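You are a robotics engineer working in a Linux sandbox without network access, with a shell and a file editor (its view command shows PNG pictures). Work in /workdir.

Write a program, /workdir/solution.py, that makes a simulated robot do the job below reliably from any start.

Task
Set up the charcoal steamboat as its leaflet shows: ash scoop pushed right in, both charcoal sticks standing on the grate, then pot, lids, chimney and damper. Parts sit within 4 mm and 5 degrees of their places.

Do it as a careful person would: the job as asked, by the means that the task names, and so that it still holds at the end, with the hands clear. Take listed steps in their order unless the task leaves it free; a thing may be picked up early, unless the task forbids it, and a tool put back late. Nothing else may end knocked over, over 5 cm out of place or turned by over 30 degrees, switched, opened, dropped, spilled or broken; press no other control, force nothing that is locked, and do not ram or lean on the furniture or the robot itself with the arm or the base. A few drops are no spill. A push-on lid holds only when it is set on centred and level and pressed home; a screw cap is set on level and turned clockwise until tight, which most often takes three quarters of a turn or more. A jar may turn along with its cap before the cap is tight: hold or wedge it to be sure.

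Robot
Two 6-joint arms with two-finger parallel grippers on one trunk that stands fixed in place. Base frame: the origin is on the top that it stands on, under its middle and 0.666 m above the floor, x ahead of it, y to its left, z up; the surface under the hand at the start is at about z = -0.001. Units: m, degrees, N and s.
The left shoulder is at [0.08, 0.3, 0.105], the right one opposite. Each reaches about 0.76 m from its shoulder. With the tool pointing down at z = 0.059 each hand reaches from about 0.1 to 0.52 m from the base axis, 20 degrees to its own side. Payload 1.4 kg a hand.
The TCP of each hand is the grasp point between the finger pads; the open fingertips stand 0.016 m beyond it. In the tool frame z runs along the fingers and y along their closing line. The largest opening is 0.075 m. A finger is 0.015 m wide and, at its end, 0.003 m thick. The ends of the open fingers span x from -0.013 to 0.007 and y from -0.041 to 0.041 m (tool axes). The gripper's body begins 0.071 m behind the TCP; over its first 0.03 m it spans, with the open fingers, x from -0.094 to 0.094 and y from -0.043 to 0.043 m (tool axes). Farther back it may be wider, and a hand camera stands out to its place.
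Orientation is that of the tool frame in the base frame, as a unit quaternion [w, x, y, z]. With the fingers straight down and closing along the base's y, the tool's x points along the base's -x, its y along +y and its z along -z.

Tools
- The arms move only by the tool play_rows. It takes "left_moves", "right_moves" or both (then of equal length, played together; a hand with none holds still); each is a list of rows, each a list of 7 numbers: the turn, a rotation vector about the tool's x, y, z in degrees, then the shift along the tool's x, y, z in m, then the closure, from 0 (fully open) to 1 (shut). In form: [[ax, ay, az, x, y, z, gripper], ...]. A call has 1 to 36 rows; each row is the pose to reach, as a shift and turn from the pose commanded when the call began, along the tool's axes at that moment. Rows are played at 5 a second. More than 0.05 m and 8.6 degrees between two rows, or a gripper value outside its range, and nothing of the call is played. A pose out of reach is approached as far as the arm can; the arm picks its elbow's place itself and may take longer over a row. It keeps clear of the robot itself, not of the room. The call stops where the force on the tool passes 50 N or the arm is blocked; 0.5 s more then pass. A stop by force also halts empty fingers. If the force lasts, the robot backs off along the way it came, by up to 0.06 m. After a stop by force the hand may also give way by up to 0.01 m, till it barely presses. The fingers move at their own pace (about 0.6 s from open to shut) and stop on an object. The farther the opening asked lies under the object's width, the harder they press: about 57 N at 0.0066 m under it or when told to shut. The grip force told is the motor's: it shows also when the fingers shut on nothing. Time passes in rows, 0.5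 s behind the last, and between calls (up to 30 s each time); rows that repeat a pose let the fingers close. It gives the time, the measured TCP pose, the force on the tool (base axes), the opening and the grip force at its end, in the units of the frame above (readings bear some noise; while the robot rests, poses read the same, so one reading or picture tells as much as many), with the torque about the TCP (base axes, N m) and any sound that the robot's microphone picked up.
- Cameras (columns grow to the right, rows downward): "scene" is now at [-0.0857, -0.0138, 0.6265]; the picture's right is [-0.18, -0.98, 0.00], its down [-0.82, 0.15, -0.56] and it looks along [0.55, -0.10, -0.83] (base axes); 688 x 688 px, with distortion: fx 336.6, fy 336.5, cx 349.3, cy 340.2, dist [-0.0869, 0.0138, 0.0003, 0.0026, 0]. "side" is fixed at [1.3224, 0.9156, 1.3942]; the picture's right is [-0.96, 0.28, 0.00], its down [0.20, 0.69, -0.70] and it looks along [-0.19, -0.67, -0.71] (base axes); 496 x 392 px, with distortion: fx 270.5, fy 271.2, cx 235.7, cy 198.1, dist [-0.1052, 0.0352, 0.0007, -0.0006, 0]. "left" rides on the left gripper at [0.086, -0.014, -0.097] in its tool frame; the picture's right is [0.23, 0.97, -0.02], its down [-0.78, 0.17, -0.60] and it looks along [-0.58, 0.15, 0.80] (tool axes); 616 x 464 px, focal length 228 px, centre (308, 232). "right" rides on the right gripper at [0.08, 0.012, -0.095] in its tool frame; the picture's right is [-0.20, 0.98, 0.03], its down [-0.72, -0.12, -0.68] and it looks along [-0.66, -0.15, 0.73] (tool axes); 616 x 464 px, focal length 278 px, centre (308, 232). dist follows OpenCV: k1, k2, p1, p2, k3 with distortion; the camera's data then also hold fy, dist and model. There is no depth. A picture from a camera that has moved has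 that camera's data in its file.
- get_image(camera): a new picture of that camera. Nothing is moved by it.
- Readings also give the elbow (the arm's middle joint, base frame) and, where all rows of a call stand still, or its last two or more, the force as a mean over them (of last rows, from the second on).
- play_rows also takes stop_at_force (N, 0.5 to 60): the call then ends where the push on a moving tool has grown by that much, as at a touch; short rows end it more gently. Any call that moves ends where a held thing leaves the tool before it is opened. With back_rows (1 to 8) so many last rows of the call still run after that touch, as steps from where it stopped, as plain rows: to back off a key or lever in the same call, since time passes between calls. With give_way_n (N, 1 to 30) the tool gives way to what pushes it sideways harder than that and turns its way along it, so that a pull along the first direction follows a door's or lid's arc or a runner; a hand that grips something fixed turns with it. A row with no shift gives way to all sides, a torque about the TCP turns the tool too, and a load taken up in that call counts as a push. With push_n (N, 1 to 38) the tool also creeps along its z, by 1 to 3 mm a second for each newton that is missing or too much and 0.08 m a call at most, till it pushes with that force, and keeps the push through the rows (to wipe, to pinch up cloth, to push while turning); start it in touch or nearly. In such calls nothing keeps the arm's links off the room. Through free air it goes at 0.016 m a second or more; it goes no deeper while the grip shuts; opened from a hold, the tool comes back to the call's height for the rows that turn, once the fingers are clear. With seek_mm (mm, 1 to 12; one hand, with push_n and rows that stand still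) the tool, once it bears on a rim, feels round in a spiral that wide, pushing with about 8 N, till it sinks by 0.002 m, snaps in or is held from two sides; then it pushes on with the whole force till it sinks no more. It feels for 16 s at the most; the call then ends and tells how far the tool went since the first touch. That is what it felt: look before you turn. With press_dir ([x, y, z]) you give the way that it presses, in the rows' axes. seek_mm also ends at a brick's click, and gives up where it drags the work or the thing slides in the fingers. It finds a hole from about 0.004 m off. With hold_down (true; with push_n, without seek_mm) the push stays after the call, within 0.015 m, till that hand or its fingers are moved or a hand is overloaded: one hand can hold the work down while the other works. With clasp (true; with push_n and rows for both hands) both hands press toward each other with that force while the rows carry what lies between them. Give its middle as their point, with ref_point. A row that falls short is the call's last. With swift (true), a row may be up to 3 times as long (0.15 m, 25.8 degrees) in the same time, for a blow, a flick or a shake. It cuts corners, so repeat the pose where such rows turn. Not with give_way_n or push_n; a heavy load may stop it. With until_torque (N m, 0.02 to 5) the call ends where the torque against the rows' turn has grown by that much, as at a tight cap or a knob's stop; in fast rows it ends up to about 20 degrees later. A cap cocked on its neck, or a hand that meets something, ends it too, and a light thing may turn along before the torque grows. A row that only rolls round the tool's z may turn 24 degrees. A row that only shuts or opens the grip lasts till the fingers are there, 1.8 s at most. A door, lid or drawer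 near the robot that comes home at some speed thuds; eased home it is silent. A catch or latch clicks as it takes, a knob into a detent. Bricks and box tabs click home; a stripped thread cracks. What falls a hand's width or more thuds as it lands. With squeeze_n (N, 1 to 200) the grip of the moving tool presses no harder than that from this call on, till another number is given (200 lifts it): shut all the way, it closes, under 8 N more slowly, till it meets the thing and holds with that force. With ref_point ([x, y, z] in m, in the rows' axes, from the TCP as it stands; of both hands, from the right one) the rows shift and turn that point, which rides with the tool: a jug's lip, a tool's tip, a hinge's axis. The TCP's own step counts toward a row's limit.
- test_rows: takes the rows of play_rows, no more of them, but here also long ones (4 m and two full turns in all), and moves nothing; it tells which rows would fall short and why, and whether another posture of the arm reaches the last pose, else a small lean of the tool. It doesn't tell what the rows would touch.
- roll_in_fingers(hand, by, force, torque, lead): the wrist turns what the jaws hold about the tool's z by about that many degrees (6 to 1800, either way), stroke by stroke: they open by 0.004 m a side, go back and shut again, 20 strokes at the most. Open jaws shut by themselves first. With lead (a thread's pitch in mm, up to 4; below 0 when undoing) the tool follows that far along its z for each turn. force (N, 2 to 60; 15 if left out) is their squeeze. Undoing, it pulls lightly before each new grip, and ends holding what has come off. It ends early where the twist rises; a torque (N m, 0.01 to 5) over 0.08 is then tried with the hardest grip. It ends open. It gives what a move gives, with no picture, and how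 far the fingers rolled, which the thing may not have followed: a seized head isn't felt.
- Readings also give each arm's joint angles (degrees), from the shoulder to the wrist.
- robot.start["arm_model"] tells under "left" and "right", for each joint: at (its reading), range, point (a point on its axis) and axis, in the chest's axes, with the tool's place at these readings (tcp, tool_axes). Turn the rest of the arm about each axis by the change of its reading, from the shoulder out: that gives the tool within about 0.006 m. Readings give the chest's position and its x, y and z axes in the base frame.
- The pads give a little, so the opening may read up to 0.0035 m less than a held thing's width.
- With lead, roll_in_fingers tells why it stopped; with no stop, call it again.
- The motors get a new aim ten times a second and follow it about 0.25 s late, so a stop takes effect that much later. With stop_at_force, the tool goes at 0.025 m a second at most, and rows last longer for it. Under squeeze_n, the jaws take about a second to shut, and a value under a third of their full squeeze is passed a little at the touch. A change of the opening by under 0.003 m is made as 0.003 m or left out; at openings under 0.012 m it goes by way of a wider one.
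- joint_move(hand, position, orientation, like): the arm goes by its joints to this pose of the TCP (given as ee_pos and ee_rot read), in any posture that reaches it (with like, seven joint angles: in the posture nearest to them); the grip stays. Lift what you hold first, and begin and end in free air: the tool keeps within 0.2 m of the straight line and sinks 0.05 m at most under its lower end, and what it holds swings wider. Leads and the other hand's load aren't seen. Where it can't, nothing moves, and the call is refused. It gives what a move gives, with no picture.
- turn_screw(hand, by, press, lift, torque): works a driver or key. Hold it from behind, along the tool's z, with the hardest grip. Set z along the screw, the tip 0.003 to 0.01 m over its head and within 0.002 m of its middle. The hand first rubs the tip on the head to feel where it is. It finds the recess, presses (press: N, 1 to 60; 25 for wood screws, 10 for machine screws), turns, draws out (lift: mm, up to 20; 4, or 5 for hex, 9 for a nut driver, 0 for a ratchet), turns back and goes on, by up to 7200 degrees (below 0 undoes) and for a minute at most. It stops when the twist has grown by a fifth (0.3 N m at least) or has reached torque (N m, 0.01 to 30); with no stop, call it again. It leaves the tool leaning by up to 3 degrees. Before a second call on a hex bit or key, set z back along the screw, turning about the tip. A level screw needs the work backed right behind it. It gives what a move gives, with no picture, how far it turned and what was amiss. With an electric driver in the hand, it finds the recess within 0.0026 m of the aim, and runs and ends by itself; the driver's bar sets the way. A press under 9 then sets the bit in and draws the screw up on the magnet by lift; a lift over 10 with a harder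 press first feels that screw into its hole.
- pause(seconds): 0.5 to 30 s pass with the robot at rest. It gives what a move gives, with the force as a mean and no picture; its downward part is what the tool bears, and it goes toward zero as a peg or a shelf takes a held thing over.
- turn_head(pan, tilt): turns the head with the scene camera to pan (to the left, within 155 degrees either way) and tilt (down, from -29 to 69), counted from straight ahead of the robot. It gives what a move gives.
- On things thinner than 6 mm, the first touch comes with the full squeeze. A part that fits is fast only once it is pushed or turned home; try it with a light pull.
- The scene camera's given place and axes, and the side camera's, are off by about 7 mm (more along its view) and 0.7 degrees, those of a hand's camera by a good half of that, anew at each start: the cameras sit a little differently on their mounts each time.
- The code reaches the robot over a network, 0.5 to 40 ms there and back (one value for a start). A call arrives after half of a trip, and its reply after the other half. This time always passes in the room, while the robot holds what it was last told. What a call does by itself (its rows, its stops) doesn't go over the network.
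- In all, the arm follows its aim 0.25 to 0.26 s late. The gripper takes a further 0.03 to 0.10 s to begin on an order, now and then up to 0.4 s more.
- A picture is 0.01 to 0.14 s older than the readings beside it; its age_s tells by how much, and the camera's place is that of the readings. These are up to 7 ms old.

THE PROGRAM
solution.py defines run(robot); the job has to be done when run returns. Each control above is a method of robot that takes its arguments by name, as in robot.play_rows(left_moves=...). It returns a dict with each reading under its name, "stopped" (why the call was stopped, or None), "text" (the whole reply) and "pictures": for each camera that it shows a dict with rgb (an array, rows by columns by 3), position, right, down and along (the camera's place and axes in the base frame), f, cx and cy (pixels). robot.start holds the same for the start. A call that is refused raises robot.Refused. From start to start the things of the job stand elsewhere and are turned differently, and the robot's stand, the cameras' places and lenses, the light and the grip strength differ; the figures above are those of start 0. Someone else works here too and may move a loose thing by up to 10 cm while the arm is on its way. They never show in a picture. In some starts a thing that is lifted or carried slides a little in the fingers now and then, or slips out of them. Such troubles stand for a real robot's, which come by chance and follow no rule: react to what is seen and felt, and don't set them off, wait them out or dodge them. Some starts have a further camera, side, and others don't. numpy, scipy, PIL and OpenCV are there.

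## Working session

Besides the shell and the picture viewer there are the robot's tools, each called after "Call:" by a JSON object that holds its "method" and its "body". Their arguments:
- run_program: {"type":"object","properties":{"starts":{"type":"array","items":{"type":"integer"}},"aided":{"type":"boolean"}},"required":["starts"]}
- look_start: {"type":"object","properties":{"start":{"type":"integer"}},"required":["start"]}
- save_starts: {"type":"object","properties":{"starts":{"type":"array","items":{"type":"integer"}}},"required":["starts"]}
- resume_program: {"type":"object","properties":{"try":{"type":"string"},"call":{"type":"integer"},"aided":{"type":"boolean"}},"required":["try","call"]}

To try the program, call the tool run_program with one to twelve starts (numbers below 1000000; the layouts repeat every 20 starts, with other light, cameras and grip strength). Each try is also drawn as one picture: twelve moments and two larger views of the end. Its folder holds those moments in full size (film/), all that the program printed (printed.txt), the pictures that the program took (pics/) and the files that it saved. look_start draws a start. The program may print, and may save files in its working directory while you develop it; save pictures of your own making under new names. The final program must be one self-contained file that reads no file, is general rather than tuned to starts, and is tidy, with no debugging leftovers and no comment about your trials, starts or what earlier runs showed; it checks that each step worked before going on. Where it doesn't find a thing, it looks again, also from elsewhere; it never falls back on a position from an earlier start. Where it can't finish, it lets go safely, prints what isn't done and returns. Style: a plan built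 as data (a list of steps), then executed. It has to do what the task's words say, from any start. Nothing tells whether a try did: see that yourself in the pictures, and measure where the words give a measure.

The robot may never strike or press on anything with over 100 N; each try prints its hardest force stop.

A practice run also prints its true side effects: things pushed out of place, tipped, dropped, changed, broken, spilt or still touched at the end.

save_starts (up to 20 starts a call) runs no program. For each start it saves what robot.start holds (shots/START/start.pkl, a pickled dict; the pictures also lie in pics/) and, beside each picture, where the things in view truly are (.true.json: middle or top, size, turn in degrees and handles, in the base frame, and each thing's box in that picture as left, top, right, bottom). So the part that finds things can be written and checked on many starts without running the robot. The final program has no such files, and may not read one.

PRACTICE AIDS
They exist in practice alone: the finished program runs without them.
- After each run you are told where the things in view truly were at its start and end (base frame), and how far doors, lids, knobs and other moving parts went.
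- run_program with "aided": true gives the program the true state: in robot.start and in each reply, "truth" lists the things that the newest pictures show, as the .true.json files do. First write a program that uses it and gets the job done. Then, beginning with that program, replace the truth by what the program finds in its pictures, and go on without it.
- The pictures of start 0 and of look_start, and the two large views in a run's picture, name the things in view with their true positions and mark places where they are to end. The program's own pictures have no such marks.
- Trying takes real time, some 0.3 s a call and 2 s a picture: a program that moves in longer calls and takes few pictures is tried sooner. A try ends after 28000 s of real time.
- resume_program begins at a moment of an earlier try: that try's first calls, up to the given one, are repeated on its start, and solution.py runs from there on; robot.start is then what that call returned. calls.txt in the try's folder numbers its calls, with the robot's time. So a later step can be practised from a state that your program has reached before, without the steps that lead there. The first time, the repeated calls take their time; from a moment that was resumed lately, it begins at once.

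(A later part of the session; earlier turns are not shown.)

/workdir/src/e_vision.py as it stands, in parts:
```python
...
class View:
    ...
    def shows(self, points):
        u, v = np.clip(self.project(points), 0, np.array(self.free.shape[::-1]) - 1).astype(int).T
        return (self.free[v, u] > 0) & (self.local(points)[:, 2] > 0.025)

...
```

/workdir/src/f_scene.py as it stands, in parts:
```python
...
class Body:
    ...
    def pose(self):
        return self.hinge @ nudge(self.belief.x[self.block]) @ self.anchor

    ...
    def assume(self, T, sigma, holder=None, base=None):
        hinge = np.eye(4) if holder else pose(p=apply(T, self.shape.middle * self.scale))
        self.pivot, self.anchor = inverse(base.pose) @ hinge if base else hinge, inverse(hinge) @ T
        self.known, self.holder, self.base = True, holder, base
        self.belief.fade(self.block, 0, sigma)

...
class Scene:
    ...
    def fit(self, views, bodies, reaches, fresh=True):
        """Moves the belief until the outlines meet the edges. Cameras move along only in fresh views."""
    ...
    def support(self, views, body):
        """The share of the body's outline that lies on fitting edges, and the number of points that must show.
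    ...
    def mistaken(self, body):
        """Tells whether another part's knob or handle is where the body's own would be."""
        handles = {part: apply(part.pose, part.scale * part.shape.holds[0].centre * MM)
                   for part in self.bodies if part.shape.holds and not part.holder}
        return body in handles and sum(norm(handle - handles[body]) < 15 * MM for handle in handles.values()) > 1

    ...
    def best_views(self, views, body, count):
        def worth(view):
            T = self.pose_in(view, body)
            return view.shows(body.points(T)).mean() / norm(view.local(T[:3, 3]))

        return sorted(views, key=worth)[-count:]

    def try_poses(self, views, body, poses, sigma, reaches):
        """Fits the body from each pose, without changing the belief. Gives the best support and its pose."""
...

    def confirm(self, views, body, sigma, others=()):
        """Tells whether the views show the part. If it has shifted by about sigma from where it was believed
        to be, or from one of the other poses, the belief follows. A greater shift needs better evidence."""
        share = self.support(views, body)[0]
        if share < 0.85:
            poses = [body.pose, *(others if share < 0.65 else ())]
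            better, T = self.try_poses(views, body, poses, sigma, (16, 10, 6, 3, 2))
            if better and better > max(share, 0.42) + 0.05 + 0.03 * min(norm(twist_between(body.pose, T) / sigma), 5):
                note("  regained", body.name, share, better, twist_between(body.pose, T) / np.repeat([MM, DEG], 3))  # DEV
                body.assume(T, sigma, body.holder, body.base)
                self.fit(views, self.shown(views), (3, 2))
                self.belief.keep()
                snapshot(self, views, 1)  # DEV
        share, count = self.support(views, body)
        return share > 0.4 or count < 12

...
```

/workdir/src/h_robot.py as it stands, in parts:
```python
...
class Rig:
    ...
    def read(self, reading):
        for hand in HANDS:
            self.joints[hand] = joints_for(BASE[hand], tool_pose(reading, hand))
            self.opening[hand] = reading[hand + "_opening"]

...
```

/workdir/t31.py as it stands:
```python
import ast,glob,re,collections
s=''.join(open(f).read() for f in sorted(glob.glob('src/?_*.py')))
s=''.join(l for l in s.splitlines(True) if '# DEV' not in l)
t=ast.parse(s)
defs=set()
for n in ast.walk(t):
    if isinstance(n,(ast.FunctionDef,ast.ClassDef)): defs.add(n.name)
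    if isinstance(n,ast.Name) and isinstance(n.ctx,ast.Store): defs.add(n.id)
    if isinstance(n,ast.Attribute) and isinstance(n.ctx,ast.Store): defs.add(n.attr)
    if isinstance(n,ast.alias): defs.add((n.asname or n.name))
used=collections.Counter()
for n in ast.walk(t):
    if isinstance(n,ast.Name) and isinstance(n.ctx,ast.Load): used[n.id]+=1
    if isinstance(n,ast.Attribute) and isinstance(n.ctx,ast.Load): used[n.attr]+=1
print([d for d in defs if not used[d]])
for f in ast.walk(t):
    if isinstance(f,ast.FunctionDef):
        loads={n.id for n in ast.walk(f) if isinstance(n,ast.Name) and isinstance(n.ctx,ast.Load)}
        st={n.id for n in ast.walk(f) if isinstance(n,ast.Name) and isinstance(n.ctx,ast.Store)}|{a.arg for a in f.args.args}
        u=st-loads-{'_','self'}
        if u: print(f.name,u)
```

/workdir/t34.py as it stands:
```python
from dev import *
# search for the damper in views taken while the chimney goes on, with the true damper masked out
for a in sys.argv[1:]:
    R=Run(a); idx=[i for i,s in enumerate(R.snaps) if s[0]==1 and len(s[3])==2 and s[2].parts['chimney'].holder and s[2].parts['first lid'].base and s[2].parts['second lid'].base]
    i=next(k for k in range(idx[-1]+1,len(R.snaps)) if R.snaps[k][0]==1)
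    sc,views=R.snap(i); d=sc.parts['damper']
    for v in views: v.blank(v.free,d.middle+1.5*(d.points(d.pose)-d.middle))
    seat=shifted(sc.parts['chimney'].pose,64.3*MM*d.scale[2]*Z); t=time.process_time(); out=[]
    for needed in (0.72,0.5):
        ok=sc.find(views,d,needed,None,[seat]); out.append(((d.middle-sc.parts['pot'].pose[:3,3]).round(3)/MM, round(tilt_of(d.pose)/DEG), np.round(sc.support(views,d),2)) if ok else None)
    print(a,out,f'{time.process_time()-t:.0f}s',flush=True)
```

```bash
cd /workdir && md5sum solution.py old/final_021.py && diff -r src old/src_021; grep -n "try_poses" src/*.py; pgrep -af python
```

```text
e61e58ec7c3fbdd2f1b8198aa3e01836  solution.py
e61e58ec7c3fbdd2f1b8198aa3e01836  old/final_021.py
diff -r src/f_scene.py old/src_021/f_scene.py
300,305d299
<     def mistaken(self, body):
<         """Tells whether another part's knob or handle is where the body's own would be."""
<         handles = {part: apply(part.pose, part.scale * part.shape.holds[0].centre * MM)
<                    for part in self.bodies if part.shape.holds and not part.holder}
<         return body in handles and sum(norm(handle - handles[body]) < 15 * MM for handle in handles.values()) > 1
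< 
391,392c385
<             share = 0 if self.mistaken(body) else self.support(best, body)[0]
<             results.append((share - 0.04 * (len(results) > 1), body.pose))
---
>             results.append((self.support(best, body)[0] - 0.04 * (len(results) > 1), body.pose))
src/f_scene.py:383:    def try_poses(self, views, body, poses, sigma, reaches):
src/f_scene.py:403:            better, T = self.try_poses(views, body, poses, sigma, (16, 10, 6, 3, 2))
src/f_scene.py:431:                share, T = self.try_poses(views, body, guesses, sigma, (4, 3, 2))
src/f_scene.py:436:            share, T = self.try_poses(views, body, tried, spread(6, 8, 8), (14, 10, 6, 3, 2))
```

```bash
cd /workdir && python - <<'E'
p='src/f_scene.py'; s=open(p).read()
old=s[s.index('    def try_poses('):s.index('    def confirm(')]
new='''    def try_poses(self, views, body, poses, sigma, reaches):
        """Fits the body from each pose, without changing the belief. Gives the best support and its pose.
        A lost part counts only where a fair length of its outline shows."""
        results, before = [(0, None)], {thing: dict(vars(thing)) for thing in (self.belief, body)}
        least = 0 if body.known else 20
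        for T in poses:
            vars(self.belief).update(copy.deepcopy(before[self.belief]))
            body.assume(T, sigma, body.holder)
            best = self.best_views(views, body, 5)
            self.fit(best, [body], reaches, fresh=False)
            share, count = self.support(best, body)
            share = 0 if count < least or self.mistaken(body) else share
            results.append((share - 0.04 * (len(results) > 1), body.pose))
        for thing, state in before.items():
            vars(thing).update(state)
        return max(results, key=lambda result: result[0])

'''
s=s.replace(old,new); open(p,'w').write(s)
E
diff -r src old/src_021
(python t34.py 64 65 73 75 > v/a0.txt 2>&1 & python t34.py 78 63 74 67 > v/a1.txt 2>&1; wait; cat v/a0.txt v/a1.txt); cat t30.py; head -30 mock.py
```

```text
diff -r src/f_scene.py old/src_021/f_scene.py
300,305d299
<     def mistaken(self, body):
<         """Tells whether another part's knob or handle is where the body's own would be."""
<         handles = {part: apply(part.pose, part.scale * part.shape.holds[0].centre * MM)
<                    for part in self.bodies if part.shape.holds and not part.holder}
<         return body in handles and sum(norm(handle - handles[body]) < 15 * MM for handle in handles.values()) > 1
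< 
384,385c378
<         """Fits the body from each pose, without changing the belief. Gives the best support and its pose.
<         A lost part counts only where a fair length of its outline shows."""
---
>         """Fits the body from each pose, without changing the belief. Gives the best support and its pose."""
387d379
<         least = 0 if body.known else 20
393,395c385
<             share, count = self.support(best, body)
<             share = 0 if count < least or self.mistaken(body) else share
<             results.append((share - 0.04 * (len(results) > 1), body.pose))
---
>             results.append((self.support(best, body)[0] - 0.04 * (len(results) > 1), body.pose))
64 [None, None] 10s
65 [None, None] 10s
73 [None, (array([-4., 51., 72.]), 0, array([ 0.54, 64.  ]))] 11s
75 [None, None] 12s
78 [None, None] 11s
63 [None, None] 10s
74 [None, None] 12s
67 [None, None] 10s
from dev import *
for s in map(int,sys.argv[1:]):
    t=time.time(); sc,views=loadsurvey(s); sc.survey(views); c=compare(sc,TRUTH[s])
    miss=[n for n,b in sc.parts.items() if not b.known]
    print(s,f'{time.time()-t:.0f}s','miss',miss,'worst',max(c,key=lambda n:c[n][0]),round(max(v[0] for v in c.values()),1),'scoop',np.round(c.get('scoop',[]),1),flush=True)
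import dev
from dev import *
from multiprocessing import Pool
import traceback
PLAN[0].way[-1]=(0,1,0)
class M:
    class Refused(Exception): pass
    def __init__(s,n):
        s.start=pickle.load(open(glob.glob(f'runs/00[67]_start{n}/log.pkl')[0],'rb'))[0]; s.T={h:readpose(s.start,h) for h in HANDS}; s.o=dict.fromkeys(HANDS,.075); s.w=0; s.t=0
    def play_rows(s,**k):
        r={'stopped':None,'text':''}
        for h in HANDS:
            if h+'_moves' in k:
                m=np.array([[0]*7]+k[h+'_moves']); assert len(m)<=37 and norm(np.diff(m[:,3:6],axis=0)).max()<.05,m
                assert (Rotation.from_rotvec(m[1:,:3]*DEG)*Rotation.from_rotvec(m[:-1,:3]*DEG).inv()).magnitude().max()<8.6*DEG
                s.T[h]=s.T[h]@pose(turn(m[-1,:3]*DEG),m[-1,3:6]); s.o[h]=s.w if m[-1,6]==1 else .075*(1-m[-1,6]); n=len(m)
            r[h+'_ee_pos']=s.T[h][:3,3]; r[h+'_ee_rot']=np.roll(Rotation.from_matrix(s.T[h][:3,:3]).as_quat(),1); r[h+'_opening']=s.o[h]; r[h+'_ft_force']=[0,0,0]
        s.t+=n*.2+.3
        return r
    def get_image(s,camera): return s.start
def setup(n):
    sc,views=restore(n); rob=M(n); job=Job(rob); rig=job.rig; out=[f'== {n}']
    sc.belief.drop(len(rig.scene.belief.x)); job.scene=rig.scene=rig.planner.scene=sc; job.stand=sc.parts['stand']
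    def note(*a):
        if a[0]=='MOVE': out.append(f'{a[1].split()[-1][:2]}:{a[2][0]}{a[8]:.0f}/{a[4]:.0f}'); rob.w=a[10]*MM
        if a[0]=='opening': out[-1]+=f'v{rig.planner.last_cost:.0f}'
        if a[0] in('TROUBLE','infeasible as held'): raise KeyError(str(a[-1]))
    dev.note=note; dev.print=lambda *a:None; rig.look=lambda *h:[]; sc.confirm=lambda *a:True
    rig.play({h:[mirrored(h,SURVEY[-1])] for h in HANDS})
    return job,rob,out
```

```bash
cd /workdir && (timeout 560 python t30.py $(seq 20 29) > v/a0.txt 2>&1 & timeout 560 python t30.py $(seq 30 39) > v/a1.txt 2>&1; wait; cat v/a0.txt v/a1.txt)
```

```text
20 14s miss [] worst second lid 2.7 scoop [ 1.1 -0.4  0.4  0.1]
21 14s miss [] worst first lid 1.4 scoop [ 0.8 -0.6  0.2  0. ]
22 12s miss [] worst second lid 1.4 scoop [ 0.6 -1.   0.5  0. ]
23 13s miss [] worst second lid 1.5 scoop [ 0.6 -0.   0.2  0.1]
24 13s miss [] worst first stick 0.9 scoop [ 0.5 -0.3 -0.3  0.1]
25 13s miss [] worst second lid 0.8 scoop [ 0.7 -0.3 -0.3  0. ]
26 13s miss [] worst first stick 1.6 scoop [ 0.8 -0.8 -0.2  0. ]
27 70s miss [] worst second lid 1.2 scoop [ 0.3 -0.4  0.4  0.1]
28 13s miss [] worst second lid 1.2 scoop [ 0.3 -0.2 -0.   0. ]
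29 15s miss [] worst second stick 1.4 scoop [ 0.8 -0.5  0.   0.1]
30 15s miss [] worst pot 0.8 scoop [ 0.7 -0.2 -0.1  0.1]
31 14s miss [] worst second stick 1.3 scoop [ 0.9 -1.   0.   0. ]
32 13s miss [] worst second lid 1.1 scoop [ 0.1 -0.3  0.4  0. ]
33 13s miss [] worst second lid 1.3 scoop [1.1 0.3 0.1 0.1]
34 12s miss [] worst damper 0.9 scoop [ 0.1 -0.5  0.4  0.1]
35 13s miss [] worst first lid 1.7 scoop [0.4 0.1 0.4 0.2]
36 13s miss [] worst second lid 2.9 scoop [ 1.2 -0.3  0.2  0. ]
37 70s miss [] worst grate 1.0 scoop [ 0.5 -0.7 -0.4  0.1]
38 14s miss [] worst second lid 2.1 scoop [ 0.7 -0.3 -0.1  0. ]
39 15s miss [] worst second stick 1.4 scoop [1.  0.3 0.3 0. ]
```

```bash
cd /workdir && cat src/a_geom.py src/h_robot.py; cat build.py old/probe.py | head -120
```

```text
"""Sets up the charcoal steamboat with two arms.

The hand cameras first look over the table. Models of the parts are fitted to the edges in the pictures, which
also gives the arms' own errors. Then the steps of PLAN are carried out in order: one hand takes the part and
leads it in while both cameras watch, and a step counts as done only once the part is seen in its seat.
A part that has been moved or has slipped is searched for and taken again.
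"""
import collections
import contextlib
import copy
import functools
import heapq
import itertools

import cv2
import numpy as np
from scipy.spatial import ConvexHull, KDTree
from scipy.spatial.transform import Rotation

MM = 1e-3
DEG = np.pi / 180
X, Y, Z = np.eye(3)
HANDS = ("left", "right")


class Trouble(Exception):
    """Something didn't go as planned."""


# ---------------------------------------------------------------- poses

def turn(vector):
    return cv2.Rodrigues(np.asarray(vector, float))[0]


def turn_vector(R):
    return Rotation.from_matrix(R).as_rotvec()


def pose(R=np.eye(3), p=(0, 0, 0)):
    T = np.eye(4)
    T[:3, :3], T[:3, 3] = R, p
    return T


def flat_pose(p, yaw=0.0):
    return pose(turn(Z * yaw), p)


def inverse(T):
    return pose(T[:3, :3].T, -T[:3, :3].T @ T[:3, 3])


def shifted(T, by):
    return pose(p=by) @ T


def nudge(twist):
    return pose(turn(twist[3:]), twist[:3])


def twist_between(A, B):
    """Shift and turn from A to B, in A's axes."""
    D = inverse(A) @ B
    return np.r_[D[:3, 3], turn_vector(D[:3, :3])]


def screws(T):
    """Columns: how a small shift along, or turn about, each axis of T moves the world's origin."""
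    R = T[:3, :3]
    return np.block([[R, np.cross(T[:3, 3], R.T).T], [np.zeros((3, 3)), R]])


def apply(T, points):
    return np.asarray(points) @ T[:3, :3].T + T[:3, 3]


def norm(v):
    return np.sqrt(np.einsum("...i,...i", v, v))


def unit(v):
    return v / np.maximum(norm(v), 1e-12)[..., None]


def wrap(angle, period=2 * np.pi):
    return (angle + period / 2) % period - period / 2


def heading(v):
    return np.arctan2(v[1], v[0])


def yaw_of(T):
    return np.arctan2(T[1, 0] - T[0, 1], T[0, 0] + T[1, 1])


def circle(radius, z, count, at=(0, 0), span=(0, 360)):
    a = (span[0] + (np.arange(count) + 0.5) / count * (span[1] - span[0])) * DEG
    return np.c_[at[0] + radius * np.cos(a), at[1] + radius * np.sin(a), np.full(count, z)]


def corners(xs, ys, zs):
    return np.array(list(itertools.product(xs, ys, zs)), float)


def in_batches(function, rows, size=5000):
    """Applies a function to many rows in little memory."""
    return np.concatenate([function(batch) for batch in np.array_split(rows, len(rows) // size + 1)])



# ---------------------------------------------------------------- moving and looking

SURVEY = np.array([[-29, -12, 6, -13, 5, 14], [-26, -6, -1, -6, -15, 76], [-3, -15, 19, -18, -38, 74],
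                   [12, -38, 27, -8, -20, 101], [-42, -35, 22, -27, 5, -35], [-42, -7, 11, -11, 35, -83],
                   [-27, -34, 26, -9, 27, -108]]) * DEG
PARK = np.array([15, -25, 15, -20, 0, 0]) * DEG
GUARD = 16
ROW_SHIFT, ROW_TURN, ROWS_PER_CALL = 0.035, 7 * DEG, 36


def tool_pose(reading, hand):
    return pose(Rotation.from_quat(np.roll(reading[hand + "_ee_rot"], -1)).as_matrix(), reading[hand + "_ee_pos"])


def camera_pose(picture):
    axes = np.transpose([picture[axis] for axis in ("right", "down", "along")])
    return pose(Rotation.from_matrix(axes).as_matrix(), picture["position"])


def timed(hand, waypoints, pace):
    """Tool poses, one a row, that start gently, follow the joint waypoints and come to rest."""
    path = resample(waypoints, 1.5 * DEG)
    tools = chain(BASE[hand], path)[6]
    steps = np.array([twist_between(*pair) for pair in zip(tools, tools[1:])])
    steps = np.max([norm(steps[:, :3]) / ROW_SHIFT, norm(steps[:, 3:]) / ROW_TURN,
                    np.abs(np.diff(path, axis=0)).max(1) / ROW_TURN], axis=0)
    elapsed = np.r_[0, np.cumsum(steps + 1e-9)] / pace
    rows = np.arange(int(elapsed[-1]) + 3)
    speeds = np.minimum(np.minimum(rows + 1, rows[::-1] + 1), 3)
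    times = np.r_[0, np.cumsum(speeds) / speeds.sum(), 1] * elapsed[-1]
    return list(chain(BASE[hand], np.transpose([np.interp(times, elapsed, joint) for joint in path.T]))[6])


class Rig:
    """The robot's arms and cameras, moved and read in the scene's terms."""

    def __init__(self, robot):
        self.robot, self.joints, self.opening, self.closure = robot, {}, {}, dict.fromkeys(HANDS, 0.0)
        self.slipped = dict.fromkeys(HANDS, False)
        self.read(robot.start)
        self.commanded, self.lead = dict(self.joints), {hand: np.zeros(6) for hand in HANDS}
        self.mounts = {hand: inverse(tool_pose(robot.start, hand)) @ camera_pose(self.picture(hand)) for hand in HANDS}
        self.scene = Scene(self.mounts)
        self.planner = Planner(self.scene)

    def read(self, reading):
        for hand in HANDS:
            self.joints[hand] = joints_for(BASE[hand], tool_pose(reading, hand))
            self.opening[hand] = reading[hand + "_opening"]

    def send(self, **rows_and_options):
        try:
            reply = self.robot.play_rows(**rows_and_options)
        except self.robot.Refused as refusal:
            raise Trouble(f"a move was refused ({refusal})") from refusal
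        self.read(reply)
        return reply

    def picture(self, hand):
        return self.robot.get_image(camera=hand)["pictures"][hand]

    def stance(self, hand):
        return Stance(self.joints[hand], self.opening[hand], self.scene.arms[hand].play)

    def tool(self, hand):
        """Where the tool truly is."""
        return self.scene.arms[hand].frames(self.stance(hand))[6]

    def bulk(self, hand):
        return self.planner.sweep(hand, [self.joints[hand]], self.opening[hand], self.planner.load(hand))[0]

    def play(self, paths, pace=1.0, **options):
        """Moves each hand through its joint waypoints. Tells whether nothing stopped it.
        The command leads by as much as the soft joints have lately trailed it."""
        tools = {hand: timed(hand, [self.commanded[hand], *(path + self.lead[hand])], pace)
                 for hand, path in paths.items()}
        count, before = max(map(len, tools.values())), dict(self.joints)
        for first in range(0, count - 1, ROWS_PER_CALL):
            for hand, poses in tools.items():
                start, *rest = (poses + poses[-1:] * (count - len(poses)))[first:first + ROWS_PER_CALL + 1]
                twists = [twist_between(start, T) for T in rest]
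                options[hand + "_moves"] = [np.r_[t[3:] / DEG, t[:3], self.closure[hand]].tolist() for t in twists]
            reply = self.send(**options)
            stopped = reply["stopped"] or "out of reach" in reply["text"]
            if stopped:
                note("stopped", reply["stopped"], reply[hand + "_ft_force"], [v for k, v in reply.items() if "out of" in k])  # DEV
                break
        for hand, path in paths.items():
            aim = self.joints[hand] if stopped else path[-1]
            self.commanded[hand] = aim + self.lead[hand]
            self.lead[hand] = self.lead[hand] + np.clip(0.4 * (aim - self.joints[hand]), -0.2 * DEG, 0.2 * DEG)
            kept = 0.98 * np.exp(-norm(self.joints[hand] - before[hand]) / (70 * DEG))
            self.scene.belief.fade(self.scene.arms[hand].play, kept, JOINT_PLAY * np.sqrt(1 - kept ** 2))
            if f"{hand} hand out of reach" in reply["text"]:
                self.planner.bar(hand, self.joints[hand])
            self.slipped[hand] |= "left the tool" in reply["text"]
        return not stopped

    def allow_for_sag(self, hand):
        """Lets the command lead by as much as a load makes the arm sag."""
        if norm(self.commanded[hand] - self.lead[hand] - self.joints[hand]) > DEG:
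            self.lead[hand] = self.commanded[hand] - self.joints[hand]

    def set_fingers(self, hand, opening, **options):
        self.closure[hand] = float(np.clip(1 - opening / FULL_OPENING, 0, 1))
        rows = [[0, 0, 0, 0, 0, 0, self.closure[hand]]] * 3
        self.send(**{hand + "_moves": rows}, **options)
        self.slipped[hand] = False

    def travel(self, hand, joints):
        """Goes to a joint pose by a clear route. Tells whether it got there."""
        route = self.planner.route(hand, self.joints[hand], joints, self.opening[hand], self.bulk(other(hand)))
        unhindered = self.play({hand: route[1:]}, 0.7 if self.scene.held(hand) else 1)
        return unhindered and norm(self.joints[hand] - joints) < 6 * DEG

    def park(self, hand):
        if norm(self.joints[hand] - mirrored(hand, PARK)) > 6 * DEG:
            self.travel(hand, mirrored(hand, PARK))

    def travel_first(self, hand, joints):
        """Travels with the right of way: if the other arm blocks the route, it steps aside meanwhile."""
        with contextlib.suppress(Trouble):
            return self.travel(hand, joints)
        before = self.joints[other(hand)]
        try:
            self.park(other(hand))
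            arrived = self.travel(hand, joints)
        except Trouble:
            self.planner.bar(hand, joints)
            raise
        with contextlib.suppress(Trouble):
            self.travel(other(hand), before)
        return arrived

    def glide(self, hand, target, guard=GUARD, sway=0):
        """Moves the tool slowly and straight to a true pose, until the push has grown by the guard.
        With a sway, it wiggles by that much across its way. Tells whether it got there."""
        start = self.tool(hand)
        twist, way = twist_between(start, target), target[:3, 3] - start[:3, 3]
        count = 8 + (int(norm(way) / MM) if sway else 0)
        wiggle = circle(sway * (norm(way) > 5 * MM), 0, count, span=(0, 80 * count))
        wiggle -= np.outer(wiggle @ unit(way), unit(way))
        wiggle[-3:] = 0
        tools = [shifted(start @ nudge(twist * k / count), aside) for k, aside in enumerate(wiggle, 1)]
        path = self.scene.arms[hand].joints(np.array(tools))
        self.play({hand: np.clip(path, *LIMITS)}, 0.04 if sway else 0.25, **({"stop_at_force": guard} if guard else {}))
        note("  glide", hand, (target[:3, 3] - start[:3, 3]) / MM, "left", (target[:3, 3] - self.tool(hand)[:3, 3]) / MM, norm(twist_between(self.tool(hand), target)[3:]) / DEG)  # DEV
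        return norm(twist_between(self.tool(hand), target)[:3]) < 7 * MM

    def views(self, hands):
        pictures = {hand: self.picture(hand) for hand in hands}
        for hand, picture in pictures.items():
            self.joints[hand] = joints_for(BASE[hand], camera_pose(picture) @ inverse(self.mounts[hand]))
        return [View(hand, picture, {side: self.stance(side) for side in HANDS}, self.scene.arms[hand].gains)
                for hand, picture in pictures.items()]

    def look(self, *hands):
        views = self.views(hands)
        snapshot(self.scene, views, 0)  # DEV
        self.scene.track(views)
        snapshot(self.scene, views, 1)  # DEV
        self.scene.watch(views)
        return views

    def face(self, hand, point, distance, elevation, eyes=(), sweep=()):
        """Brings an empty hand's camera to a good view of the point, clear of the other arm's coming sweep,
        or at least of that sweep's end."""
        for stretch in (sweep, sweep[-3:]):
            avoid = np.vstack([self.bulk(other(hand)), *stretch])
            viewpoints = self.planner.viewpoints(hand, point, distance, elevation, avoid, eyes)
            for joints in itertools.islice(viewpoints, 0, 30, 10):
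                with contextlib.suppress(Trouble):
                    if self.travel(hand, joints):
                        return self.set_fingers(hand, FULL_OPENING) if self.closure[hand] else None
        raise Trouble(f"the {hand} hand can't get a view")

    def survey(self):
        """Looks all over the table with both hands."""
        belief, views = self.scene.belief, []
        raised = {hand: shifted(chain(BASE[hand], q)[6], (-0.05, 0, 0.07)) for hand, q in self.joints.items()}
        self.play({hand: [np.clip(joints_for(BASE[hand], T), LIMITS[0] + 3 * DEG, LIMITS[1] - 3 * DEG)]
                   for hand, T in raised.items()})
        lasting = len(belief.x)
        for q in SURVEY:
            self.play({hand: [mirrored(hand, q)] for hand in HANDS})
            for view in self.views(HANDS):
                view.stances[view.hand] = view.stances[view.hand]._replace(play=belief.add(JOINT_PLAY))
                views.append(view)
        self.scene.survey(views)
        snapshot(self.scene, views, 1)  # DEV
        belief.drop(lasting)
import glob,sys
s=''.join(open(f).read() for f in sorted(glob.glob('src/?_*.py')))
if 'final' in sys.argv: s=''.join(l for l in s.splitlines(True) if '# DEV' not in l)
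else: s+=open('tail.py').read()+f"\nMAXCALLS={sys.argv[1] if len(sys.argv)>1 else 900}\nDROPS={sys.argv[2:]}\n"
open('solution.py','w').write(s); compile(s,'solution.py','exec'); print(len(s.splitlines()),'lines')
def run(robot):
    seen = {}
    replies = [robot.start] + [robot.get_image(camera=c) for c in ("left", "right")]
    for r in replies:
        for t in r.get("truth") or []:
            if t["name"].split()[-1] in ("stick", "grate", "stand"):
                seen[(t["name"], tuple(t["centre"]))] = (t["yaw"], t["tilt"])
    for k, v in seen.items():
        print(k, v)
```

```bash
cd /workdir && python build.py final && python t31.py; awk 'length>120' solution.py | wc -l; grep -nE "note\(|snapshot|DEV|open\(|truth|pickle" solution.py; diff solution.py old/final_021.py; cp solution.py old/final_030.py; rm -rf old/src_030; cp -r src old/src_030; md5sum solution.py; df -h /workdir | tail -1
```

```text
2007 lines
['__init__', '_']
cast {'eye'}
edges {'eye'}
0
950,955d949
<     def mistaken(self, body):
<         """Tells whether another part's knob or handle is where the body's own would be."""
<         handles = {part: apply(part.pose, part.scale * part.shape.holds[0].centre * MM)
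<                    for part in self.bodies if part.shape.holds and not part.holder}
<         return body in handles and sum(norm(handle - handles[body]) < 15 * MM for handle in handles.values()) > 1
< 
1033,1034c1027
<         """Fits the body from each pose, without changing the belief. Gives the best support and its pose.
<         A lost part counts only where a fair length of its outline shows."""
---
>         """Fits the body from each pose, without changing the belief. Gives the best support and its pose."""
1036d1028
<         least = 0 if body.known else 20
1042,1044c1034
<             share, count = self.support(best, body)
<             share = 0 if count < least or self.mistaken(body) else share
<             results.append((share - 0.04 * (len(results) > 1), body.pose))
---
>             results.append((self.support(best, body)[0] - 0.04 * (len(results) > 1), body.pose))
a062708d115620c75066dd1da4359cf8  solution.py
/dev/vda        252G   17G   65G  21% /
```

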